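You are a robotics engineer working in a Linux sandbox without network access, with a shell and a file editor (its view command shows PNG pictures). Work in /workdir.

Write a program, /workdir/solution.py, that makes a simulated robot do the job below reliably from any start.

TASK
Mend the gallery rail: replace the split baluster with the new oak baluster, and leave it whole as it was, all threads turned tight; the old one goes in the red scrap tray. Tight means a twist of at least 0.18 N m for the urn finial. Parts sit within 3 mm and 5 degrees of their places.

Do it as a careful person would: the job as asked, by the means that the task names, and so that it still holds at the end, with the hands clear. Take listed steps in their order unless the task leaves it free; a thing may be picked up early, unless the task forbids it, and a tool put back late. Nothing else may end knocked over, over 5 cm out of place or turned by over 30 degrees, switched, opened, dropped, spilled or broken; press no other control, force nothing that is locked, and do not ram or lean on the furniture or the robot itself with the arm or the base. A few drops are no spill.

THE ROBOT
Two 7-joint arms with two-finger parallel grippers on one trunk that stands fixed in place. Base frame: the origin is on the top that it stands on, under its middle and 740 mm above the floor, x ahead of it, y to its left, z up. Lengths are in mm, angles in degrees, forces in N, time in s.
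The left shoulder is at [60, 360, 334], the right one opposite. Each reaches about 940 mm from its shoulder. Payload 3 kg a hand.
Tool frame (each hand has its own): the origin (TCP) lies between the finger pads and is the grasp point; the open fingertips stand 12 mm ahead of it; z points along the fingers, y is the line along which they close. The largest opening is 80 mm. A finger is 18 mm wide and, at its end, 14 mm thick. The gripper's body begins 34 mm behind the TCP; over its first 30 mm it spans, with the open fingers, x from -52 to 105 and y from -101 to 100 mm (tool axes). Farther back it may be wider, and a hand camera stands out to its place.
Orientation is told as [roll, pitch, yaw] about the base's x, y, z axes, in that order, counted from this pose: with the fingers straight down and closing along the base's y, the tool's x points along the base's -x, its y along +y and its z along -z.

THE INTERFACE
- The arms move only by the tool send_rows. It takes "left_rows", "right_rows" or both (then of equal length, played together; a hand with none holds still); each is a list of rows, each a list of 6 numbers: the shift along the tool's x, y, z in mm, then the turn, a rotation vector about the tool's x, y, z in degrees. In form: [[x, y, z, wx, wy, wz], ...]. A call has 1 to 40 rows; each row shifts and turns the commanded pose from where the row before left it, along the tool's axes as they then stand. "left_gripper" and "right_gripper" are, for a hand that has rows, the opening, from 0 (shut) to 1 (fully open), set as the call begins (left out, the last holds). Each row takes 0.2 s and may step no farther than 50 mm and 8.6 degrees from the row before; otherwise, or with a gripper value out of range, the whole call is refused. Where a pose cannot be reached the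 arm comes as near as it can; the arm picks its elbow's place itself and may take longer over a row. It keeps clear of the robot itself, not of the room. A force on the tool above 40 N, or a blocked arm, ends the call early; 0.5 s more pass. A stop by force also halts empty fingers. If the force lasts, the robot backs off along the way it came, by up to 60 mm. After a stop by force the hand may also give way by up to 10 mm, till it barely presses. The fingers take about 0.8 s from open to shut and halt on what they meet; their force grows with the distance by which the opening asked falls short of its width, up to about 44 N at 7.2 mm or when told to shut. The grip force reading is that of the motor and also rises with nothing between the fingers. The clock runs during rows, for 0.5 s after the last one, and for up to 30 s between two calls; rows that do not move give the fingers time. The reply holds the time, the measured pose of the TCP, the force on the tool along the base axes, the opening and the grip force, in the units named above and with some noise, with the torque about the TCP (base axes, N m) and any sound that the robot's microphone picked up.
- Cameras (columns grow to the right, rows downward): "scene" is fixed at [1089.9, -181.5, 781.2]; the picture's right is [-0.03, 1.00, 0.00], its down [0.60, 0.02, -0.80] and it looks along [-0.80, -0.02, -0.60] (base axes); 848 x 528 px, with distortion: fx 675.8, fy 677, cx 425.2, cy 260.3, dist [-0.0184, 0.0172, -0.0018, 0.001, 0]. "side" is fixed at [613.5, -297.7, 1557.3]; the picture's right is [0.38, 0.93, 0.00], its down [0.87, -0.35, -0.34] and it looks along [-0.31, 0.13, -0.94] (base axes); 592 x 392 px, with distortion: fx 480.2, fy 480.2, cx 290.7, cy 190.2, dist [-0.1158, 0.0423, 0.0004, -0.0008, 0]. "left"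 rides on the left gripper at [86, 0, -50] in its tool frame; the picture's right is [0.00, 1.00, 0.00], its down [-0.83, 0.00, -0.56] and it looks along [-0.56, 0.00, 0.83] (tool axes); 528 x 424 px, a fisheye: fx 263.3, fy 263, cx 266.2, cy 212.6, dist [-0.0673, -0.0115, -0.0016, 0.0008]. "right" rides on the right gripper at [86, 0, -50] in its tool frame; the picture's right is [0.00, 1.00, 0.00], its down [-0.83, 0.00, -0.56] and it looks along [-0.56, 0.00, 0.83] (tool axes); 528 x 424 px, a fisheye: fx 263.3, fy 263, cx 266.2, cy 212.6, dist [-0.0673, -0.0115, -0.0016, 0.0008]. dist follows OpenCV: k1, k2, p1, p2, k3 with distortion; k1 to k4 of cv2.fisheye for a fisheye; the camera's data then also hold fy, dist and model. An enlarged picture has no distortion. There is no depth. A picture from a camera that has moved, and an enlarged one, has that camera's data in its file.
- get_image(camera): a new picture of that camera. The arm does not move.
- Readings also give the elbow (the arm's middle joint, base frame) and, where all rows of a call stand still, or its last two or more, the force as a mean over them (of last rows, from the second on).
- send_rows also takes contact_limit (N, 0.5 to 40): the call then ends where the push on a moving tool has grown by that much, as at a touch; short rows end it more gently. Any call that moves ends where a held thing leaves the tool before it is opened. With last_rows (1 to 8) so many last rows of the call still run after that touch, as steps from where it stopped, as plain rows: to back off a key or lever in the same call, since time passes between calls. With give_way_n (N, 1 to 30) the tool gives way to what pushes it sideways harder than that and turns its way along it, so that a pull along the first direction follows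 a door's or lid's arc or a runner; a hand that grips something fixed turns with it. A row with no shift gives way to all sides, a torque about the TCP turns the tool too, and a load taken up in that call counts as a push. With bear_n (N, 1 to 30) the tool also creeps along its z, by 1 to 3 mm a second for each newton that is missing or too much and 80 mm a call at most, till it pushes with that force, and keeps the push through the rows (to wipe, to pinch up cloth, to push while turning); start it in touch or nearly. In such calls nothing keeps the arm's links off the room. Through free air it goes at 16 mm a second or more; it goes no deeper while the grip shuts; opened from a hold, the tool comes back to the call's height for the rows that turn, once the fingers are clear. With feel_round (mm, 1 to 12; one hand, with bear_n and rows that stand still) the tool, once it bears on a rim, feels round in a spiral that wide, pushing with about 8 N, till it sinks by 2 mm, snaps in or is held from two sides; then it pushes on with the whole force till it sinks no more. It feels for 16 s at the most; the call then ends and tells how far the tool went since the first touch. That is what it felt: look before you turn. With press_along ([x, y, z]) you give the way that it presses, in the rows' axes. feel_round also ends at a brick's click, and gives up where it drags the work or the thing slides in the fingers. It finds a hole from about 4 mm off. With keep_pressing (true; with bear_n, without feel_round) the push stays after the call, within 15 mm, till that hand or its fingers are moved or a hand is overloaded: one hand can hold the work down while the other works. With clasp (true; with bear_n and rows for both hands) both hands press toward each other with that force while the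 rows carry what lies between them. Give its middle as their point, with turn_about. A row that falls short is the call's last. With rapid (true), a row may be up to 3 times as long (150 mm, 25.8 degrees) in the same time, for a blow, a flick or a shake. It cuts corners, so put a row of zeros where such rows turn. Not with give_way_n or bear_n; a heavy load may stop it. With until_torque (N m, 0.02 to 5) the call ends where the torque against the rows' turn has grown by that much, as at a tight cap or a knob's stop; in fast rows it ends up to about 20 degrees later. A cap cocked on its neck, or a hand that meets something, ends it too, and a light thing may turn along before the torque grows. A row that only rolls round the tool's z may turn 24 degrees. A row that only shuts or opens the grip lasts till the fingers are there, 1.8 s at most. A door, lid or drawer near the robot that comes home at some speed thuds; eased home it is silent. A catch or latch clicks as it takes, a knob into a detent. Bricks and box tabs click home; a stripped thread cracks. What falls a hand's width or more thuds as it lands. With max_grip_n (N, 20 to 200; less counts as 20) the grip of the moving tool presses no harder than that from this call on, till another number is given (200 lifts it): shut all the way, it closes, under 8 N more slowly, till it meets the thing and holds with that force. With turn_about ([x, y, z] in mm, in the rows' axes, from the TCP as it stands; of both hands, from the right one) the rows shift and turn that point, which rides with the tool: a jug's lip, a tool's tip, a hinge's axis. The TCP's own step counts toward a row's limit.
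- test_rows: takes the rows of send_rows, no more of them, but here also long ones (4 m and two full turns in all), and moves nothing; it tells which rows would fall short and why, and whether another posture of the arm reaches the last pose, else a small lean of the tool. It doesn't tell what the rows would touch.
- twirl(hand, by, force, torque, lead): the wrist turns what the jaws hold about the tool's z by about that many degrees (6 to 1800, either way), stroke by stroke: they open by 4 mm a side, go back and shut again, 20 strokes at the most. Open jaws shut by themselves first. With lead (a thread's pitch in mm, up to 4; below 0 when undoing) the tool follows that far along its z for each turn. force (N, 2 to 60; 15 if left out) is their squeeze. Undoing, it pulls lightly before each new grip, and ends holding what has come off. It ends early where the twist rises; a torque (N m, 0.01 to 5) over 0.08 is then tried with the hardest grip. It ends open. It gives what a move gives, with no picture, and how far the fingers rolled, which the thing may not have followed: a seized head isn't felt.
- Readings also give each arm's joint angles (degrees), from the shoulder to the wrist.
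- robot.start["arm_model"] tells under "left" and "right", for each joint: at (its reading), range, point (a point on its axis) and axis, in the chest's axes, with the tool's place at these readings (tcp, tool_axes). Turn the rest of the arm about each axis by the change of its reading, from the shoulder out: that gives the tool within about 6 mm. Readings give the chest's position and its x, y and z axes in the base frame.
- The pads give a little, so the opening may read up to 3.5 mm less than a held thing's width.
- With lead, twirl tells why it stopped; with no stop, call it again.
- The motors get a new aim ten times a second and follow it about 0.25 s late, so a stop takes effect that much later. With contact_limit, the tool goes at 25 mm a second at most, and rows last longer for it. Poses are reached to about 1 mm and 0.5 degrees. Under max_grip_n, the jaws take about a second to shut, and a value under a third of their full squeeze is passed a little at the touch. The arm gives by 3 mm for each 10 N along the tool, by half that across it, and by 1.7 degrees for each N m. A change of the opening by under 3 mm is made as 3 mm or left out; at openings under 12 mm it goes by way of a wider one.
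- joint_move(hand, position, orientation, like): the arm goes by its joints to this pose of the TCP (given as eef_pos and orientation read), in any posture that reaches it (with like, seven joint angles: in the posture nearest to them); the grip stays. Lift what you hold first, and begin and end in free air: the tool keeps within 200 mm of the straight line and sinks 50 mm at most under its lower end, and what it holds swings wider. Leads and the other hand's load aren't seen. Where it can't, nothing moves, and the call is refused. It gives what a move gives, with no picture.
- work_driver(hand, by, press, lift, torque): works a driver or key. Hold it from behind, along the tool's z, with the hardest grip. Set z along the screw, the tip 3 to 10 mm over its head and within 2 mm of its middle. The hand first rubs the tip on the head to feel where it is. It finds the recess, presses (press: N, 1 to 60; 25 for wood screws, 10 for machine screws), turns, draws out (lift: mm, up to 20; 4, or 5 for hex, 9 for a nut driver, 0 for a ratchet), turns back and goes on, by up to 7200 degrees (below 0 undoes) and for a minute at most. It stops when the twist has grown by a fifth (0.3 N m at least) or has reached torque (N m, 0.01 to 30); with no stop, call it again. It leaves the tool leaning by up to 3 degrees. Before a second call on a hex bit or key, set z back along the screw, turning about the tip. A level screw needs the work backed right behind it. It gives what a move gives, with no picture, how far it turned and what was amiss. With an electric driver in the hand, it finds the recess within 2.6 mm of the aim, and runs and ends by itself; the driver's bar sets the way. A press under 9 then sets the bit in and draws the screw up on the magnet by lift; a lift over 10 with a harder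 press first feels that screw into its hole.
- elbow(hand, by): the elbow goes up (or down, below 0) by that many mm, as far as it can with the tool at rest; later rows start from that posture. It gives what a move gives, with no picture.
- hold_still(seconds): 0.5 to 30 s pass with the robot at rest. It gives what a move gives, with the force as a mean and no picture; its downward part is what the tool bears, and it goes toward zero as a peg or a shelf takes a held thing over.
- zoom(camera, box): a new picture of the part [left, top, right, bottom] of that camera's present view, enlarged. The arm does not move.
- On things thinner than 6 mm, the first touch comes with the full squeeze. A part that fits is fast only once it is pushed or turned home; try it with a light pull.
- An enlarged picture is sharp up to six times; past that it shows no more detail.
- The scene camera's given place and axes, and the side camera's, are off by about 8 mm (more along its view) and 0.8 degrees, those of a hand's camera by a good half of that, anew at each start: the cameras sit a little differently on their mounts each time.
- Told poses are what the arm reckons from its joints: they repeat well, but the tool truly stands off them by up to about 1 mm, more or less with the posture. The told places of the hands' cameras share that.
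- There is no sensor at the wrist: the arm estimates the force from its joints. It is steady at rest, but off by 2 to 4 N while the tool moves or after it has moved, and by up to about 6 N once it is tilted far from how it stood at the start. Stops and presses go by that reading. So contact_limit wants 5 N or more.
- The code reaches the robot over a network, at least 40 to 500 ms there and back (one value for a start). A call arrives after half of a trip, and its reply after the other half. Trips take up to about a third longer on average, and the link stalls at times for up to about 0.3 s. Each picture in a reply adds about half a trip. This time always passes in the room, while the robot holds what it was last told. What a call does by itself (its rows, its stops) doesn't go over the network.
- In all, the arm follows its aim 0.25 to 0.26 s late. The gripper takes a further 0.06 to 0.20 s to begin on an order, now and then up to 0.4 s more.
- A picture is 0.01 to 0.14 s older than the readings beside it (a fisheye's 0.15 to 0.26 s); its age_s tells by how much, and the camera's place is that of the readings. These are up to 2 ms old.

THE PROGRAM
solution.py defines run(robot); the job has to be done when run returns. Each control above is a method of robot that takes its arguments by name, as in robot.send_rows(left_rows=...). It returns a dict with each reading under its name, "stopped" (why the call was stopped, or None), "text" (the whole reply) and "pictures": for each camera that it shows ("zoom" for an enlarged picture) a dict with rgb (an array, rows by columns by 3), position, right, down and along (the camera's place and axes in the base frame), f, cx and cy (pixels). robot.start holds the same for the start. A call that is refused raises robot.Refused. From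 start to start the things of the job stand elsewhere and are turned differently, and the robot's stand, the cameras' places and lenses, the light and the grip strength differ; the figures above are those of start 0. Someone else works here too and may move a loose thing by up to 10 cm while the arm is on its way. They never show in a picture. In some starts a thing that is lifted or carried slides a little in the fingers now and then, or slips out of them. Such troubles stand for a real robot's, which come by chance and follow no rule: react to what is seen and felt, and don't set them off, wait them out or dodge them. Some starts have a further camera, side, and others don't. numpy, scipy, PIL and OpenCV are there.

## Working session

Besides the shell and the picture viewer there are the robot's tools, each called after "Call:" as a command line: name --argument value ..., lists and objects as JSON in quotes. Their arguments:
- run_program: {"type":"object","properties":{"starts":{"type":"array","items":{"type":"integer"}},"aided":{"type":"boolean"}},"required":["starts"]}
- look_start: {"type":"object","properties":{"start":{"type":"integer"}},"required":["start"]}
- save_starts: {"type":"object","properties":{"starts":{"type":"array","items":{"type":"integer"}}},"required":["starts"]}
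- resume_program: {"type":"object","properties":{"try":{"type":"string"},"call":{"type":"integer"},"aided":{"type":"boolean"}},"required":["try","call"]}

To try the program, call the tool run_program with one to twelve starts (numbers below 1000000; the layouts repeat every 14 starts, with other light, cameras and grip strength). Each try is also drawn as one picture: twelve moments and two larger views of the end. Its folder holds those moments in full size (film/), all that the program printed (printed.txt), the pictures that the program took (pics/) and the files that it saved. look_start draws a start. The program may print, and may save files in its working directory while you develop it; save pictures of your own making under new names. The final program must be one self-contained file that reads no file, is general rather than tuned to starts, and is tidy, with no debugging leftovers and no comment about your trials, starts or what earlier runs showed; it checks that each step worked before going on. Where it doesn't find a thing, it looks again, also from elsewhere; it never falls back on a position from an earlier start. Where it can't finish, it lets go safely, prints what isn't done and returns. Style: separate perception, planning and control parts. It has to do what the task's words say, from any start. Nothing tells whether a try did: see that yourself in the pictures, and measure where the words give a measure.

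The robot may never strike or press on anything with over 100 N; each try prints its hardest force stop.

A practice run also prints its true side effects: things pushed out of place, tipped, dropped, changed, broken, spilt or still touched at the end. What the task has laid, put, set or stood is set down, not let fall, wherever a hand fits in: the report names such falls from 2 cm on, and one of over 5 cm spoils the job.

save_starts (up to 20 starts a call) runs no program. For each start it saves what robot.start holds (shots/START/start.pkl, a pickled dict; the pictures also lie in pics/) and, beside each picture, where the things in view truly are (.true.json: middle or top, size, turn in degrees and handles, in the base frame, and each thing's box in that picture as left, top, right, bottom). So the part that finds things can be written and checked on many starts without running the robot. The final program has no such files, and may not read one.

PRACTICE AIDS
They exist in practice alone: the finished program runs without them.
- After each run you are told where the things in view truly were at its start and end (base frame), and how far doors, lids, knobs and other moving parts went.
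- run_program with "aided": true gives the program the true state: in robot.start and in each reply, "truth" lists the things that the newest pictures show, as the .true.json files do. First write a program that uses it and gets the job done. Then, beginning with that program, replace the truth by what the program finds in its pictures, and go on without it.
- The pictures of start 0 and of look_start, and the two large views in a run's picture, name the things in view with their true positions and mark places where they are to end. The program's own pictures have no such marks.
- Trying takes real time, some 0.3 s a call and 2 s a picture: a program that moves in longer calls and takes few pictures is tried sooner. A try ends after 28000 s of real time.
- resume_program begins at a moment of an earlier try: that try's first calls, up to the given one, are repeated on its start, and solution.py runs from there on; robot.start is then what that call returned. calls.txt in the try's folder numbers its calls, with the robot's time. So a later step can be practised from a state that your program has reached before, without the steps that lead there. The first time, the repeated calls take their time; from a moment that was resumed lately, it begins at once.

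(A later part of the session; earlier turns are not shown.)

Call:
run_program --starts '[42,43,44,45,46,47,48]' --aided true

```text
start 42: the program ran to its end; ended at 1587 s after 868 calls; force stops 7, the hardest at 42 N; side effects: none; picture: runs/035_start42/film.png
truly, at the start (base frame, mm): gallery base rail middle [148.0, -87.0, 95.0], turned 29.0 degrees; oak baluster middle [51.0, -143.0, 90.0], turned 29.0 degrees; oak baluster middle [99.0, -115.0, 90.0], turned 29.0 degrees; oak baluster middle [148.0, -87.0, 90.0], turned 29.0 degrees; oak baluster middle [433.0, -61.0, 11.0], turned 53.0 degrees; oak baluster middle [246.0, -32.0, 90.0], turned 29.0 degrees; mortised sub rail middle [148.0, -87.0, 157.0], turned 29.0 degrees; molded top rail middle [148.0, -87.0, 173.0], turned 29.0 degrees; urn finial middle [2.0, -170.0, 209.0], turned 29.0 degrees; urn finial middle [294.0, -5.0, 209.0], turned 29.0 degrees; split baluster middle [197.0, -60.0, 90.0], turned 29.0 degrees; red scrap tray top [417.0, 106.0, 4.0], turned 45.0 degrees; red scrap tray middle [417.0, 106.0, 15.0], turned 45.0 degrees
truly, at the end (base frame, mm): gallery base rail middle [220.0, -56.0, 95.0], turned 37.0 degrees; oak baluster middle [131.0, -124.0, 90.0], turned 37.0 degrees; oak baluster middle [175.0, -90.0, 90.0], turned 37.0 degrees; oak baluster middle [220.0, -56.0, 90.0], turned 37.0 degrees; oak baluster middle [264.0, -22.0, 90.0], turned 37.0 degrees; oak baluster middle [309.0, 12.0, 90.0], turned 37.0 degrees; mortised sub rail middle [220.0, -56.0, 157.0], turned 37.0 degrees; molded top rail middle [220.0, -56.0, 173.0], turned 37.0 degrees; urn finial middle [86.0, -158.0, 209.0], turned -85.0 degrees; urn finial middle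 [469.0, 300.0, 28.0], turned 91.0 degrees; split baluster middle [423.0, 110.0, 15.0], turned -137.0 degrees; red scrap tray top [424.0, 112.0, 4.0], turned 43.0 degrees
Step: find the parts
Step: take off the finial
Step: take off the finial
Step: take off the top rail
Step: take off the sub rail
Step: scrap the split baluster
Step: fit the new baluster
Step: fit the sub rail
Step: fit the top rail
Step: fit the finial
Setback: the finial sits askew in the fingers
Step: put the finial aside
Step: fit the finial
Step: fit the finial
Setback: the left arm was stopped: stopped (left hand): the force on the tool passed its limit at 40 N (the readings are from after the stop); the commanded pose is now the measured one
Step: fit the finial
Setback: the left arm was stopped: stopped (left hand): the force on the tool passed its limit at 40 N (the readings are from after the stop); the commanded pose is now the measured one
Step: fit the finial
Setback: the left arm was stopped: stopped (left hand): the force on the tool passed its limit at 40 N (the readings are from after the stop); the commanded pose is now the measured one
Step: fit the finial
Setback: the left arm was stopped: stopped (left hand): the force on the tool passed its limit at 40 N (the readings are from after the stop); the commanded pose is now the measured one
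Step: fit the finial
Setback: the left arm was stopped: stopped (left hand): the force on the tool passed its limit at 42 N (the readings are from after the stop); the commanded pose is now the measured one
Step: fit the finial
Setback: the left arm was stopped: stopped (left hand): the force on the tool passed its limit at 40 N (the readings are from after the stop); the commanded pose is now the measured one
Step: fit the finial
Setback: the left arm was stopped: stopped (left hand): the force on the tool passed its limit at 40 N (the readings are from after the stop); the commanded pose is now the measured one
Not done: finial not in its place; finial not tight.

start 43: the program ran to its end; ended at 1843 s after 1016 calls; force stops 0; side effects: none; picture: runs/035_start43/film.png
truly, at the start (base frame, mm): gallery base rail middle [148.0, -90.0, 95.0], turned 36.0 degrees; oak baluster middle [57.0, -156.0, 90.0], turned 36.0 degrees; oak baluster middle [103.0, -123.0, 90.0], turned 36.0 degrees; oak baluster middle [148.0, -90.0, 90.0], turned 36.0 degrees; oak baluster middle [400.0, -70.0, 11.0], turned 53.0 degrees; oak baluster middle [239.0, -25.0, 90.0], turned 36.0 degrees; mortised sub rail middle [148.0, -90.0, 157.0], turned 36.0 degrees; molded top rail middle [148.0, -90.0, 173.0], turned 36.0 degrees; urn finial middle [12.0, -189.0, 209.0], turned 36.0 degrees; urn finial middle [284.0, 8.0, 209.0], turned 36.0 degrees; split baluster middle [193.0, -58.0, 90.0], turned 36.0 degrees; red scrap tray top [417.0, 106.0, 4.0], turned 45.0 degrees; red scrap tray middle [417.0, 106.0, 15.0], turned 45.0 degrees
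truly, at the end (base frame, mm): gallery base rail middle [149.0, -90.0, 95.0], turned 36.0 degrees; oak baluster middle [58.0, -156.0, 90.0], turned 36.0 degrees; oak baluster middle [103.0, -123.0, 90.0], turned 36.0 degrees; oak baluster middle [148.0, -90.0, 90.0], turned 36.0 degrees; oak baluster middle [194.0, -57.0, 90.0], turned 36.0 degrees; oak baluster middle [239.0, -24.0, 90.0], turned 36.0 degrees; mortised sub rail middle [149.0, -90.0, 157.0], turned 36.0 degrees; molded top rail middle [149.0, -90.0, 173.0], turned 36.0 degrees; urn finial middle [13.0, -189.0, 209.0], turned 92.0 degrees; urn finial middle [32.0, 80.0, 18.0], turned 164.0 degrees; split baluster middle [423.0, 79.0, 25.0], turned -16.0 degrees; red scrap tray top [417.0, 106.0, 4.0], turned 45.0 degrees
truly, parts that move: air compressor safety valve ring slides from 0 (shut) to 8 (open) mm: -0 at the start, -0 to -0 on the way, -0 at the end
Step: find the parts
Step: take off the finial
Step: take off the finial
Setback: the finial has left the fingers
Step: find the finial
Step: take off the top rail
Step: take off the sub rail
Step: scrap the split baluster
Setback: the left arm was stopped: stopped (left hand): the held thing left the tool; the commanded pose is now the measured one
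Step: find the split baluster
Step: scrap the split baluster
Setback: no way to move the split baluster
Step: fit the new baluster
Setback: the right arm was stopped: stopped (right hand): the held thing left the tool; the commanded pose is now the measured one
Step: find the new baluster
Step: fit the new baluster
Setback: the new baluster is not where it was
Step: find the new baluster
Step: scrap the split baluster
Setback: no way to move the split baluster
Step: scrap the split baluster
Setback: no way to move the split baluster
Step: fit the new baluster
Step: fit the sub rail
Step: fit the top rail
Setback: the right hand was stopped: stopped in row 15 (right hand): the held thing left the tool; the commanded pose is now the measured one
Step: find the top rail
Step: fit the top rail
Step: fit the finial
Step: fit the finial
Setback: no way to move the finial
Step: fit the finial
Setback: no way to move the finial
Step: fit the finial
Setback: no way to move the finial
Step: fit the finial
Setback: no way to move the finial
Not done: finial not in its place; finial not tight; split baluster not in the tray.

start 44: the program ran to its end; ended at 1445 s after 839 calls; force stops 0; side effects: none; picture: runs/035_start44/film.png
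truly, at the start (base frame, mm): gallery base rail middle [208.0, -79.0, 95.0], turned 109.0 degrees; oak baluster middle [244.0, -185.0, 90.0], turned 109.0 degrees; oak baluster middle [226.0, -132.0, 90.0], turned 109.0 degrees; oak baluster middle [208.0, -79.0, 90.0], turned 109.0 degrees; oak baluster middle [349.0, 163.0, 11.0], turned 98.0 degrees; oak baluster middle [172.0, 27.0, 90.0], turned 109.0 degrees; mortised sub rail middle [208.0, -79.0, 157.0], turned 109.0 degrees; molded top rail middle [208.0, -79.0, 173.0], turned 109.0 degrees; urn finial middle [262.0, -238.0, 209.0], turned 109.0 degrees; urn finial middle [154.0, 80.0, 209.0], turned 109.0 degrees; split baluster middle [190.0, -26.0, 90.0], turned 109.0 degrees; red scrap tray top [220.0, 270.0, 4.0], turned 90.0 degrees
truly, at the end (base frame, mm): gallery base rail middle [209.0, -81.0, 95.0], turned 109.0 degrees; oak baluster middle [245.0, -187.0, 90.0], turned 109.0 degrees; oak baluster middle [227.0, -134.0, 90.0], turned 109.0 degrees; oak baluster middle [209.0, -81.0, 90.0], turned 109.0 degrees; oak baluster middle [191.0, -28.0, 90.0], turned -71.0 degrees; oak baluster middle [173.0, 25.0, 90.0], turned 109.0 degrees; mortised sub rail middle [208.0, -81.0, 157.0], turned 109.0 degrees; molded top rail middle [208.0, -81.0, 173.0], turned 109.0 degrees; urn finial middle [263.0, -240.0, 209.0], turned -159.0 degrees; urn finial middle [155.0, 78.0, 209.0], turned 111.0 degrees; split baluster middle [221.0, 271.0, 15.0], turned -90.0 degrees; red scrap tray top [220.0, 270.0, 4.0], turned 90.0 degrees
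Step: find the parts
Step: take off the finial
Step: take off the finial
Step: take off the top rail
Step: take off the sub rail
Step: scrap the split baluster
Step: fit the new baluster
Step: fit the sub rail
Step: fit the top rail
Step: fit the finial
Step: fit the finial
Step: check the result
The gallery rail is mended.

start 45: the program ran to its end; ended at 2246 s after 1264 calls; force stops 0; side effects: none; picture: runs/035_start45/film.png
truly, at the start (base frame, mm): gallery base rail middle [169.0, -109.0, 95.0], turned 91.0 degrees; oak baluster middle [171.0, -221.0, 90.0], turned 91.0 degrees; oak baluster middle [170.0, -165.0, 90.0], turned 91.0 degrees; oak baluster middle [169.0, -109.0, 90.0], turned 91.0 degrees; oak baluster middle [295.0, 123.0, 11.0], turned 108.0 degrees; oak baluster middle [167.0, 3.0, 90.0], turned 91.0 degrees; mortised sub rail middle [169.0, -109.0, 157.0], turned 91.0 degrees; molded top rail middle [169.0, -109.0, 173.0], turned 91.0 degrees; urn finial middle [172.0, -277.0, 209.0], turned 91.0 degrees; urn finial middle [166.0, 59.0, 209.0], turned 91.0 degrees; split baluster middle [168.0, -53.0, 90.0], turned 91.0 degrees; red scrap tray top [220.0, 270.0, 4.0], turned 90.0 degrees
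truly, at the end (base frame, mm): gallery base rail middle [169.0, -109.0, 95.0], turned 91.0 degrees; oak baluster middle [171.0, -220.0, 90.0], turned 91.0 degrees; oak baluster middle [170.0, -165.0, 90.0], turned 91.0 degrees; oak baluster middle [169.0, -109.0, 90.0], turned 91.0 degrees; oak baluster middle [168.0, -53.0, 90.0], turned -89.0 degrees; oak baluster middle [167.0, 3.0, 90.0], turned 91.0 degrees; mortised sub rail middle [169.0, -108.0, 157.0], turned 91.0 degrees; molded top rail middle [169.0, -108.0, 173.0], turned 91.0 degrees; urn finial middle [171.0, -277.0, 209.0], turned 36.0 degrees; urn finial middle [166.0, 59.0, 209.0], turned -145.0 degrees; split baluster middle [220.0, 269.0, 15.0], turned -90.0 degrees; red scrap tray top [220.0, 270.0, 4.0], turned 90.0 degrees
Step: find the parts
Step: take off the finial
Step: take off the finial
Step: take off the top rail
Step: take off the sub rail
Step: scrap the split baluster
Step: fit the new baluster
Setback: the left arm was stopped: stopped (left hand): the held thing left the tool; the commanded pose is now the measured one
Step: find the new baluster
Step: fit the new baluster
Setback: the new baluster needed a stopover
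Step: fit the new baluster
Step: fit the sub rail
Step: fit the top rail
Step: fit the finial
Step: fit the finial
Step: check the result
The gallery rail is mended.

start 46: the program ran to its end; ended at 2269 s after 1101 calls; force stops 0; side effects: none; picture: runs/035_start46/film.png
truly, at the start (base frame, mm): gallery base rail middle [143.0, -78.0, 95.0], turned 59.0 degrees; oak baluster middle [84.0, -174.0, 90.0], turned 59.0 degrees; oak baluster middle [113.0, -126.0, 90.0], turned 59.0 degrees; oak baluster middle [143.0, -78.0, 90.0], turned 59.0 degrees; oak baluster middle [381.0, -102.0, 11.0], turned 34.0 degrees; oak baluster middle [201.0, 17.0, 90.0], turned 59.0 degrees; mortised sub rail middle [143.0, -78.0, 157.0], turned 59.0 degrees; molded top rail middle [143.0, -78.0, 173.0], turned 59.0 degrees; urn finial middle [55.0, -222.0, 209.0], turned 59.0 degrees; urn finial middle [230.0, 65.0, 209.0], turned 59.0 degrees; split baluster middle [172.0, -31.0, 90.0], turned 59.0 degrees; red scrap tray top [417.0, 106.0, 4.0], turned 45.0 degrees; red scrap tray middle [417.0, 106.0, 15.0], turned 45.0 degrees
truly, at the end (base frame, mm): gallery base rail middle [146.0, -77.0, 95.0], turned 58.0 degrees; oak baluster middle [87.0, -172.0, 90.0], turned 58.0 degrees; oak baluster middle [116.0, -125.0, 90.0], turned 58.0 degrees; oak baluster middle [146.0, -77.0, 90.0], turned 58.0 degrees; oak baluster middle [175.0, -30.0, 90.0], turned -122.0 degrees; oak baluster middle [204.0, 18.0, 90.0], turned 58.0 degrees; mortised sub rail middle [145.0, -77.0, 157.0], turned 58.0 degrees; molded top rail middle [146.0, -77.0, 173.0], turned 59.0 degrees; urn finial middle [58.0, -220.0, 209.0], turned 24.0 degrees; urn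 finial middle [234.0, 66.0, 209.0], turned 116.0 degrees; split baluster middle [418.0, 106.0, 15.0], turned -135.0 degrees; red scrap tray top [417.0, 106.0, 4.0], turned 45.0 degrees
truly, parts that move: air compressor safety valve ring slides from 0 (shut) to 8 (open) mm: -0 at the start, -0 to -0 on the way, -0 at the end
Step: find the parts
Step: take off the finial
Step: take off the finial
Step: take off the top rail
Step: take off the sub rail
Step: scrap the split baluster
Step: fit the new baluster
Step: fit the sub rail
Step: fit the top rail
Step: fit the finial
Step: fit the finial
Step: check the result
The gallery rail is mended.

start 47: the program ran to its end; ended at 1611 s after 893 calls; force stops 0; side effects: none; picture: runs/035_start47/film.png
truly, at the start (base frame, mm): gallery base rail middle [136.0, -48.0, 95.0], turned 54.0 degrees; oak baluster middle [70.0, -139.0, 90.0], turned 54.0 degrees; oak baluster middle [103.0, -93.0, 90.0], turned 54.0 degrees; oak baluster middle [136.0, -48.0, 90.0], turned 54.0 degrees; oak baluster middle [383.0, -30.0, 11.0], turned 15.0 degrees; oak baluster middle [201.0, 43.0, 90.0], turned 54.0 degrees; mortised sub rail middle [136.0, -48.0, 157.0], turned 54.0 degrees; molded top rail middle [136.0, -48.0, 173.0], turned 54.0 degrees; urn finial middle [38.0, -184.0, 209.0], turned 54.0 degrees; urn finial middle [234.0, 89.0, 209.0], turned 54.0 degrees; split baluster middle [168.0, -2.0, 90.0], turned 54.0 degrees; red scrap tray top [417.0, 177.0, 4.0], turned 45.0 degrees; red scrap tray middle [417.0, 177.0, 15.0], turned 45.0 degrees
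truly, at the end (base frame, mm): gallery base rail middle [134.0, -44.0, 95.0], turned 54.0 degrees; oak baluster middle [67.0, -134.0, 90.0], turned 54.0 degrees; oak baluster middle [100.0, -89.0, 90.0], turned 54.0 degrees; oak baluster middle [134.0, -44.0, 90.0], turned 54.0 degrees; oak baluster middle [166.0, 1.0, 90.0], turned -126.0 degrees; oak baluster middle [200.0, 46.0, 90.0], turned 54.0 degrees; mortised sub rail middle [134.0, -44.0, 157.0], turned 54.0 degrees; molded top rail middle [133.0, -44.0, 173.0], turned 54.0 degrees; urn finial middle [34.0, -179.0, 209.0], turned 85.0 degrees; urn finial middle [233.0, 92.0, 209.0], turned 54.0 degrees; split baluster middle [417.0, 177.0, 15.0], turned -135.0 degrees; red scrap tray top [417.0, 177.0, 4.0], turned 45.0 degrees
Step: find the parts
Step: take off the finial
Step: take off the finial
Step: take off the top rail
Step: take off the sub rail
Step: scrap the split baluster
Step: fit the new baluster
Setback: the right hand was stopped: stopped in row 16 (right hand): the held thing left the tool; the commanded pose is now the measured one
Step: find the new baluster
Step: fit the new baluster
Step: fit the sub rail
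Step: fit the top rail
Step: fit the finial
Step: fit the finial
Step: check the result
The gallery rail is mended.

start 48: the program ran to its end; ended at 1469 s after 889 calls; force stops 0; side effects: none; picture: runs/035_start48/film.png
truly, at the start (base frame, mm): gallery base rail middle [154.0, -28.0, 95.0], turned 35.0 degrees; oak baluster middle [63.0, -92.0, 90.0], turned 35.0 degrees; oak baluster middle [108.0, -60.0, 90.0], turned 35.0 degrees; oak baluster middle [154.0, -28.0, 90.0], turned 35.0 degrees; oak baluster middle [418.0, 15.0, 11.0], turned 53.0 degrees; oak baluster middle [246.0, 37.0, 90.0], turned 35.0 degrees; mortised sub rail middle [154.0, -28.0, 157.0], turned 35.0 degrees; molded top rail middle [154.0, -28.0, 173.0], turned 35.0 degrees; urn finial middle [17.0, -125.0, 209.0], turned 35.0 degrees; urn finial middle [291.0, 69.0, 209.0], turned 35.0 degrees; split baluster middle [200.0, 5.0, 90.0], turned 35.0 degrees; red scrap tray top [417.0, 177.0, 4.0], turned 45.0 degrees; red scrap tray middle [417.0, 177.0, 15.0], turned 45.0 degrees
truly, at the end (base frame, mm): gallery base rail middle [154.0, -28.0, 95.0], turned 35.0 degrees; oak baluster middle [62.0, -92.0, 90.0], turned 35.0 degrees; oak baluster middle [108.0, -60.0, 90.0], turned 35.0 degrees; oak baluster middle [154.0, -28.0, 90.0], turned 35.0 degrees; oak baluster middle [200.0, 5.0, 90.0], turned -145.0 degrees; oak baluster middle [245.0, 37.0, 90.0], turned 35.0 degrees; mortised sub rail middle [154.0, -28.0, 157.0], turned 35.0 degrees; molded top rail middle [153.0, -28.0, 173.0], turned 35.0 degrees; urn finial middle [16.0, -124.0, 209.0], turned -27.0 degrees; urn finial middle [291.0, 69.0, 209.0], turned 36.0 degrees; split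 baluster middle [417.0, 176.0, 15.0], turned -135.0 degrees; red scrap tray top [417.0, 177.0, 4.0], turned 45.0 degrees
Step: find the parts
Step: take off the finial
Step: take off the finial
Step: take off the top rail
Step: take off the sub rail
Step: scrap the split baluster
Step: fit the new baluster
Step: fit the sub rail
Step: fit the top rail
Step: fit the finial
Step: fit the finial
Step: check the result
The gallery rail is mended.
```

```bash
cd /workdir/runs/035_start42; grep -n "SAVED\|TROUBLE" log.txt | cut -c1-90 | tail -22 | head -12; L=$(grep -n "passed its limit" log.txt | head -1 | cut -d: -f1); sed -n "$((L-42)),$((L+14))p" log.txt | grep -v "head pan.*]$" | cut -c1-210 | sed 's/ M=[^ ]*//'
```

```text
649:=== SAVED 461 fit-the-sub-rail
723:=== SAVED 508 fit-the-top-rail
913:=== SAVED 633 fit-the-finial
960:   TROUBLE joint_move was refused: it found no way there; nothing moved
963:   TROUBLE joint_move was refused: it found no way there; nothing moved
982:   TROUBLE the finial sits askew in the fingers
984:=== SAVED 686 put-the-finial-aside
1022:=== SAVED 715 fit-the-finial
1198:=== SAVED 855 fit-the-finial
1205:   TROUBLE the left arm was stopped: stopped (left hand): the force on the tool passe
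1207:=== SAVED 858 fit-the-finial
1212:   TROUBLE the left arm was stopped: stopped (left hand): the force on the tool passe
#826 1156s send_rows l rows=8:[0.0, 0.0, 0.0, 0.0, 0.0, -150.3] t=1453.7 p=[1.9,-171.0,212.4] o=[-0.1,0.0,-104.9] F=[-0.4,0.0,-2.1] w=51.9/0.0
#827 1156s send_rows l rows=1:[1.0, -0.0, -0.0, -0.1, 0.1, 0.4] t=1454.6 p=[2.1,-170.0,212.4] o=[-0.1,-0.1,-105.9] F=[0.1,0.3,-2.9] w=51.9/0.1
#828 1166s twirl l by=150.0 lead=1.0 force=40 torque=0.3 t=1470.3 p=[1.7,-170.5,211.7] o=[0.1,0.0,105.1] F=[0.1,-2.0,-2.8] w=52.1/0.0
     >> fingers rolled: 150.0 | strokes: 2
#829 1166s send_rows l rows=8:[0.0, 0.0, 0.0, 0.0, 0.0, -149.4] t=1472.7 p=[2.1,-170.6,211.5] o=[-0.1,0.1,-105.2] F=[1.4,0.0,-1.8] w=52.1/0.1
#830 1166s send_rows l rows=1:[0.4, 0.1, -0.5, -0.1, -0.0, 0.2] t=1473.7 p=[1.8,-170.5,211.9] o=[-0.2,0.1,-105.7] F=[1.6,-0.1,-1.4] w=52.1/0.0
#831 1174s twirl l by=150.0 lead=1.0 force=40 torque=0.3 t=1487.3 p=[1.1,-170.2,212.6] o=[0.0,0.0,-139.4] F=[0.8,-0.6,-3.4] w=52.2/0.1
     >> fingers rolled: 21.0 | strokes: 2 | stopped: the twist at the wrist rose to the torque asked for
#832 1174s send_rows l rows=2:[0.0, 0.0, 0.0, 0.0, 0.0, -33.9] t=1488.5 p=[1.0,-170.2,212.4] o=[0.0,0.1,-105.5] F=[1.0,-1.6,-2.3] w=52.2/0.0
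#833 1175s send_rows l rows=1:[0.0, 0.1, 0.5, 0.0, -0.1, 0.0] t=1489.5 p=[0.9,-170.2,212.4] o=[0.0,0.1,-105.7] F=[1.1,-1.7,-2.7] w=52.2/0.1
#834 1176s send_rows l rows=2:[0.0, 0.0, 0.0, 0.0, 0.0, 0.0] max_grip_n=30 gripper=0.0 t=1491.2 p=[1.1,-170.3,212.4] o=[0.0,0.1,-105.7] F=[0.2,-2.4,-2.4] w=33.8/27.7
#835 1176s send_rows l rows=1:[0.0, 0.0, 0.0, 0.0, 0.0, 2.0] t=1492.2 p=[1.1,-170.3,212.4] o=[0.0,0.1,-106.9] F=[0.7,-0.2,-2.4] w=33.8/27.2
#836 1177s send_rows l rows=1:[0.0, 0.0, 0.0, 0.0, 0.0, 0.0] t=1493.2 p=[1.1,-170.3,212.4] o=[0.0,0.1,-107.4] F=[0.0,-0.9,-2.5] w=33.8/27.2
#837 1178s send_rows l rows=1:[0.0, 0.0, 0.0, 0.0, 0.0, 2.0] t=1494.1 p=[1.1,-170.3,212.4] o=[0.0,0.1,-109.0] F=[0.2,-0.2,-2.5] w=33.8/27.4
#838 1179s send_rows l rows=1:[0.0, 0.0, 0.0, 0.0, 0.0, 0.0] t=1495.1 p=[1.0,-170.3,212.4] o=[0.0,0.1,-109.3] F=[0.3,-0.3,-2.4] w=33.8/28.2
#839 1180s send_rows l rows=1:[0.0, 0.0, 0.0, 0.0, 0.0, 2.0] t=1496.0 p=[1.0,-170.3,212.4] o=[0.0,0.1,-111.1] F=[0.2,0.4,-2.0] w=33.8/27.8
#840 1181s send_rows l rows=1:[0.0, 0.0, 0.0, 0.0, 0.0, 0.0] t=1497.0 p=[1.0,-170.3,212.4] o=[0.0,0.1,-111.4] F=[0.7,0.3,-1.8] w=33.8/27.6
#841 1182s send_rows l rows=1:[0.0, 0.0, 0.0, 0.0, 0.0, 2.0] t=1498.0 p=[1.0,-170.3,212.4] o=[0.0,0.1,-112.9] F=[-0.5,-1.2,-2.6] w=33.8/27.1
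#842 1182s send_rows l rows=1:[0.0, 0.0, 0.0, 0.0, 0.0, 0.0] t=1499.0 p=[1.0,-170.3,212.4] o=[0.0,0.1,-113.1] F=[-0.2,-1.2,-2.6] w=33.8/27.6
#843 1183s send_rows l rows=1:[0.0, 0.0, 0.0, 0.0, 0.0, 2.0] t=1500.0 p=[1.0,-170.3,212.4] o=[0.0,0.1,-114.9] F=[-0.3,-0.2,-2.8] w=33.8/27.7
#844 1184s send_rows l rows=1:[0.0, 0.0, 0.0, 0.0, 0.0, 0.0] t=1500.9 p=[1.0,-170.3,212.4] o=[0.0,0.1,-115.2] F=[-0.6,-0.6,-2.9] w=33.8/27.9
#845 1185s send_rows l rows=1:[0.0, 0.0, 0.0, 0.0, 0.0, 2.0] t=1501.9 p=[1.0,-170.3,212.4] o=[0.0,0.1,-116.7] F=[-0.5,0.1,-3.0] w=33.8/27.4
#846 1186s send_rows l rows=1:[0.0, 0.0, 0.0, 0.0, 0.0, 0.0] t=1502.9 p=[1.0,-170.2,212.4] o=[0.0,0.1,-117.0] F=[0.0,0.4,-2.7] w=33.8/27.5
#847 1186s send_rows l rows=1:[0.0, 0.0, 0.0, 0.0, 0.0, 0.0] gripper=0.7 t=1504.1 p=[1.0,-170.3,212.4] o=[0.0,0.1,-117.5] F=[0.1,-0.1,-3.1] w=55.9/0.1
#848 1187s send_rows l rows=4:[0.0, 0.0, 0.0, 0.0, 0.0, 63.0] t=1505.6 p=[1.0,-170.0,212.4] o=[0.1,-0.1,178.8] F=[-0.8,0.2,-2.6] w=55.9/0.0
#849 1187s send_rows l rows=1:[0.1, 0.1, 0.2, 0.1, 0.1, -0.4] t=1506.6 p=[1.1,-170.5,212.3] o=[0.1,-0.1,179.7] F=[-0.3,0.0,-3.1] w=55.9/0.1
#850 1188s send_rows l rows=8:[0.6, 0.0, -36.8, 0.0, 0.0, 0.0] contact_limit=15 t=1509.0 p=[2.4,-170.3,248.7] o=[0.1,-0.1,179.8] F=[-0.6,-0.9,-2.6] w=55.9/0.1
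#851 1188s send_rows l rows=1:[0.0, 0.0, 0.0, 0.0, 0.0, 0.0] t=1510.0 p=[2.2,-170.3,248.6] o=[0.1,-0.1,179.7] F=[-0.7,-1.0,-2.4] w=55.9/0.0
#852 1188s get_image l 
     TRUTH galleryb[148,-88,95]/29/0 oakbalus[51,-142,90]/29/0 oakbalus[100,-115,90]/29/0 oakbalus[148,-88,90]/29/0 oakbalus[198,-60,90]/29/0 oakbalus[246,-33,90]/29/0 mortised[149,-88,157]/29/0 moldedto[149,-8
   fit176 sight d=[-0.49 -0.38 -0.56 -0.04  0.05 -0.48] at=[148.15 -88.07  -0.88] yaw=29.06 m=0.68 n=314 sd=[0.29 0.18 0.26 0.06 0.1  0.07]
#853 1189s zoom l box=[75, 0, 315, 240]
#854 1190s zoom l box=[153, 145, 332, 324]
   fit177 sight d=[-0.77 -0.08  0.01 -0.02  0.22  0.07] at=[147.52 -88.52  -0.87] yaw=29.14 m=0.66 n=729 sd=[0.17 0.12 0.15 0.04 0.06 0.04]
#855 1191s get_image l 
   fit178 confirm d=[ 0.35  0.33 -0.02  0.    0.    0.04] at=[   1.83 -169.65  181.88] yaw=29.17 m=0.70 n=232 sd=[0.07 0.06 0.05 0.05 0.05 0.49]
=== SAVED 855 fit-the-finial
### 1191s cpu=202 Step: fit the finial
   PLAN finial left scores -0.3 1.1 to [295.2   -6.44 208.36] yaw 17 cpu 7
#856 1200s joint_move l  t=1521.4 p=[175.2,-123.5,241.8] o=[0.2,-2.1,-157.6] F=[1.0,-1.3,-2.1] w=55.9/0.0 q=[-14,42,95,132,-47,61,-48] dq=1
#857 1201s joint_move l  t=1523.2 p=[326.9,-15.5,206.5] o=[-1.1,-3.0,-130.1] F=[-0.1,-0.1,-2.0] w=55.9/0.0 q=[-42,29,96,141,-36,48,-50] dq=1
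#858 1202s joint_move l  t=1524.4 p=[346.1,2.7,193.5] o=[-1.7,-2.5,-127.6] F=[1.8,-1.4,-0.4] w=55.9/0.5 q=[-44,28,93,142,-36,47,-52] dq=9
     >> stops so far: 1, the hardest at 40 N | stopped (left hand): the force on the tool passed its limit at 40 N (the readings are from after the stop); the commanded pose is now the measured one
   TROUBLE the left arm was stopped: stopped (left hand): the force on the tool passed its limit at 40 N (the readings are from after the stop); the commanded pose is now the measured one
### 1202s cpu=210 Setback: the left arm was stopped: stopped (left hand): the force on the tool passed its limit at 40 N (the readings are from after the stop); the commanded pose is now the measured one
=== SAVED 858 fit-the-finial
### 1202s cpu=210 Step: fit the finial
   PLAN finial left scores -0.1 1.1 to [295.2   -6.44 208.36] yaw 17 cpu 8
#859 1216s joint_move l  t=1533.8 p=[354.1,9.6,193.1] o=[-2.2,-3.4,-125.3] F=[0.0,-0.9,-0.8] w=56.0/1.0 q=[-45,28,92,142,-35,47,-51] dq=14
     >> stops so far: 2, the hardest at 40 N | stopped (left hand): the force on the tool passed its limit at 40 N (the readings are from after the stop); the commanded pose is now the measured one
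   TROUBLE the left arm was stopped: stopped (left hand): the force on the tool passed its limit at 40 N (the readings are from after the stop); the commanded pose is now the measured one
### 1216s cpu=218 Setback: the left arm was stopped: stopped (left hand): the force on the tool passed its limit at 40 N (the readings are from after the stop); the commanded pose is now the measured one
=== SAVED 859 fit-the-finial
### 1216s cpu=218 Step: fit the finial
   PLAN finial left scores -0.1 1.1 to [295.2   -6.44 208.36] yaw 17 cpu 7
#860 1230s joint_move l  t=1542.1 p=[367.8,22.0,193.1] o=[-2.2,-3.5,-122.5] F=[1.1,-0.9,1.0] w=56.0/0.1 q=[-47,28,92,142,-35,47,-51] dq=12
     >> stops so far: 3, the hardest at 40 N | stopped (left hand): the force on the tool passed its limit at 40 N (the readings are from after the stop); the commanded pose is now the measured one
```

View /workdir/runs/035_start42/film.png

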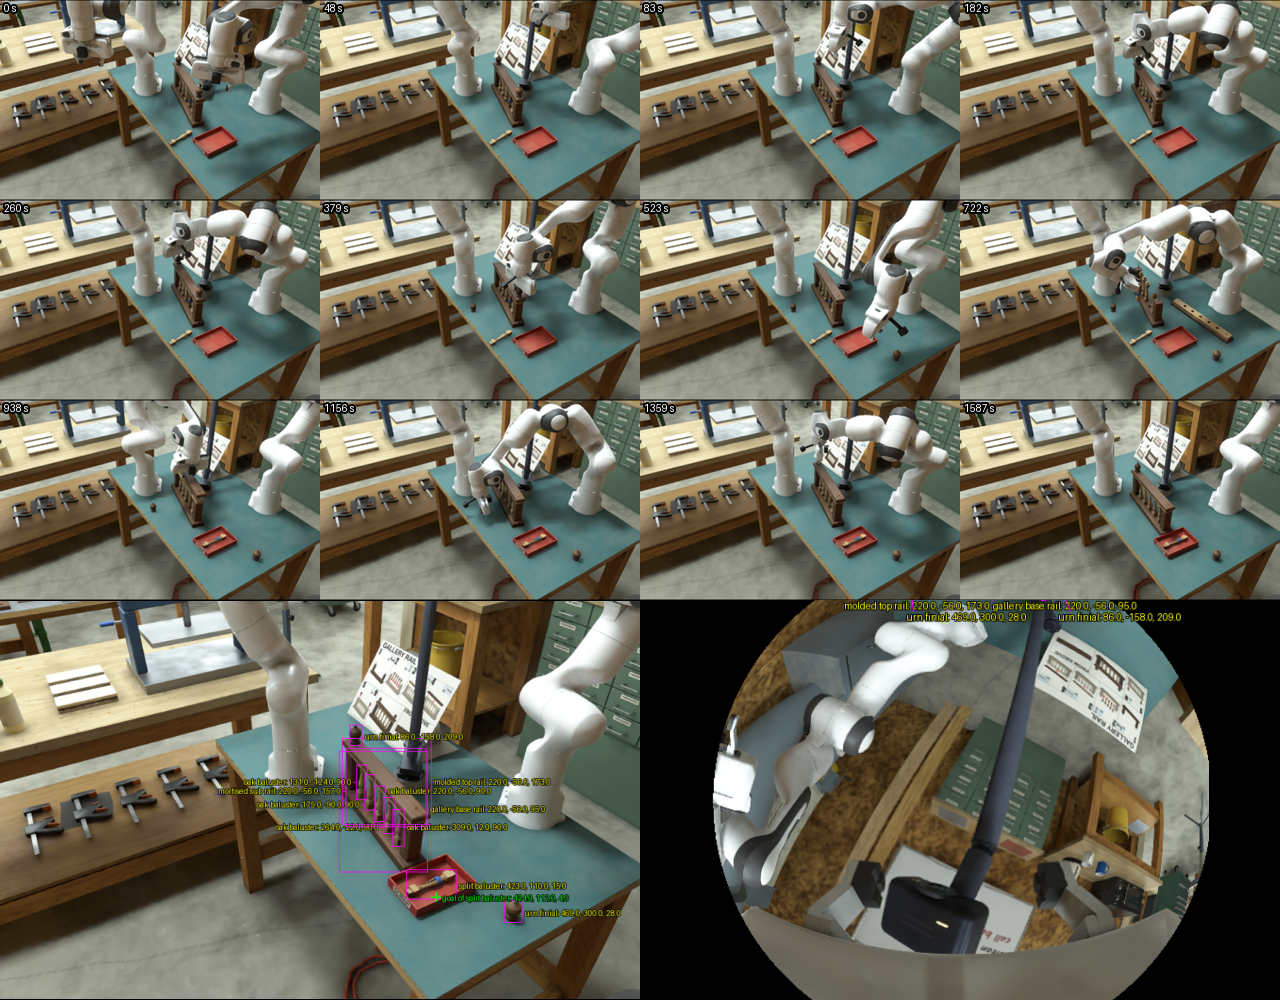

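```bash
cd /workdir/runs/035_start43; ls state_* | tr '\n' ' '; echo; grep -n "left the tool\|has left" log.txt | grep TROUBLE | cut -d: -f1 | while read L; do sed -n "$((L-7)),$((L-1))p" log.txt | grep -v "head pan\|>>" | cut -c1-200 | sed 's/ F=.* w=/ w=/'; sed -n "$L,$((L+60))p" log.txt | grep TRUTH | head -2 | cut -c1-200; echo; done
```

```text
state_0060_explored.pkl state_0166_take-off-the-finial.pkl state_0258_find-the-finial.pkl state_0287_take-off-the-top-rail.pkl state_0327_take-off-the-sub-rail.pkl state_0367_scrap-the-split-baluster.pkl state_0399_find-the-split-baluster.pkl state_0554_fit-the-new-baluster.pkl state_0554_scrap-the-split-baluster.pkl state_0577_find-the-new-baluster.pkl state_0611_fit-the-new-baluster.pkl state_0619_find-the-new-baluster.pkl state_0639_fit-the-new-baluster.pkl state_0639_scrap-the-split-baluster.pkl state_0699_fit-the-sub-rail.pkl state_0754_fit-the-top-rail.pkl state_0778_find-the-top-rail.pkl state_0807_fit-the-top-rail.pkl state_0860_fit-the-finial.pkl state_1009_fit-the-finial.pkl 
#253 633s send_rows r rows=2:[0.0, 0.0, 0.0, 0.0, 0.0, 0.0] max_grip_n=200 gripper=0.0 t=515.6 p=[284.8,8.6,217.9] o=[0.0,-0.1,96.0] w=34.0/35.0
#254 634s send_rows r rows=4:[-0.0, -0.0, -11.0, 0.0, 0.0, 0.0] contact_limit=12 t=517.1 p=[284.7,8.4,229.3] o=[0.0,-0.1,96.0] w=34.0/34.9
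#255 635s send_rows r rows=1:[0.0, 0.0, 0.0, 0.0, 0.0, 0.0] t=518.0 p=[284.7,8.3,229.2] o=[0.0,-0.1,96.0] w=34.0/34.5
#256 635s get_image r 
     TRUTH oakbalus[58,-156,90]/36/0 urnfinia[285,8,227]/71/0 splitbal[194,-57,90]/36/0
   fit64 stays_down d=[ 0.53 -0.69  0.09 -0.2   0.19 -0.02] at=[149.5  -90.93   0.19] yaw=36.00 m=0.64 n=464 sd=[0.35 0.24 0.43 0.07 0.15 0.08]
#257 636s send_rows r rows=4:[-0.0, -0.0, -19.6, 0.0, 0.0, 0.0] contact_limit=15 t=520.0 p=[284.3,8.1,249.4] o=[0.0,-0.1,96.0] w=29.2/0.2
     TRUTH urnfinia[32,80,18]/164/90

#395 776s zoom l box=[156, 187, 356, 387]
   fit105 sight d=[ 0.1   0.15 -0.21  0.01 -0.24 -0.04] at=[ 235.25 -113.96   81.83] yaw=36.28 m=0.63 n=591 sd=[0.12 0.06 0.09 0.22 0.11 0.15]
   HELD split baluster change [ 0.06 -0.58 -0.7  -0.34  0.13  0.41] vs nominal [-0.1  -0.58 -0.73 -0.34  0.03  0.41] at [ 235.25 -113.96   81.83]
#396 779s joint_move l  t=723.7 p=[256.1,-112.1,204.5] o=[-20.1,-50.4,151.5] w=21.6/35.5 q=[61,36,3,87,7,109,-154] dq=1
#397 780s joint_move l  t=726.4 p=[382.3,-58.6,144.3] o=[-43.8,4.7,-132.6] w=21.3/34.9 q=[51,38,1,92,2,95,-80] dq=2
#398 781s joint_move l  t=729.0 p=[488.7,23.5,97.9] o=[-2.8,33.9,-50.1] w=0.0/27.2 q=[44,38,-5,98,0,78,-10] dq=4
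     TRUTH splitbal[423,79,25]/-16/80

#573 942s zoom r box=[180, 178, 365, 363]
   fit202 sight d=[ 0.22  0.22 -0.52 -0.03 -0.42  0.02] at=[341.78 -27.39  90.53] yaw=-107.67 m=0.74 n=584 sd=[0.11 0.05 0.1  0.21 0.1  0.15]
   HELD new baluster change [-0.03  0.05  0.04  0.15 -0.03  0.31] vs nominal [ 0.11  0.05  0.06  0.15 -0.    0.31] at [341.78 -27.39  90.53]
#574 944s joint_move r  t=1034.1 p=[369.6,-110.7,148.4] o=[36.9,21.1,24.8] w=21.3/35.1 q=[-2,6,27,144,42,59,-24] dq=2
#575 944s joint_move r  t=1036.5 p=[298.6,-115.7,184.9] o=[44.9,-19.7,63.4] w=21.3/34.8 q=[1,-9,25,156,54,67,-85] dq=1
#576 945s joint_move r  t=1037.9 p=[284.3,-116.7,191.2] o=[38.5,-28.7,73.9] w=0.0/26.9 q=[3,-14,25,159,57,67,-98] dq=50
     TRUTH oakbalus[309,-94,11]/104/90

#771 1124s send_rows r rows=3:[0.4, 0.2, 0.1, 0.1, -0.1, 0.1] t=1317.2 p=[248.3,189.3,15.7] o=[-0.2,11.7,49.8] w=74.0/0.1
#772 1124s send_rows r rows=3:[-0.6, -0.0, -0.0, -0.1, 0.1, -0.1] t=1318.5 p=[249.6,189.6,15.7] o=[-0.2,11.6,49.7] w=74.0/0.1
#773 1124s send_rows r rows=3:[-0.1, 0.4, 0.1, -0.1, 0.2, -0.1] t=1319.8 p=[249.6,190.5,15.0] o=[-0.1,12.2,50.1] w=74.0/0.0
#774 1125s send_rows r rows=3:[0.3, 0.1, -0.2, -0.0, -0.1, 0.1] t=1321.1 p=[249.1,190.3,15.8] o=[0.0,12.1,49.8] w=74.0/0.1
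#775 1126s send_rows r rows=2:[0.0, 0.0, 0.0, 0.0, 0.0, 0.0] max_grip_n=200 gripper=0.0 t=1322.9 p=[249.1,190.4,15.8] o=[0.0,12.1,49.8] w=51.0/34.7
#776 1127s send_rows r rows=16:[16.5, -0.0, -78.3, 0.0, 0.0, 0.0] contact_limit=15 t=1326.4 p=[249.1,190.2,88.5] o=[0.0,12.0,49.7] w=40.8/0.0
     TRUTH moldedto[247,190,9]/51/0
```

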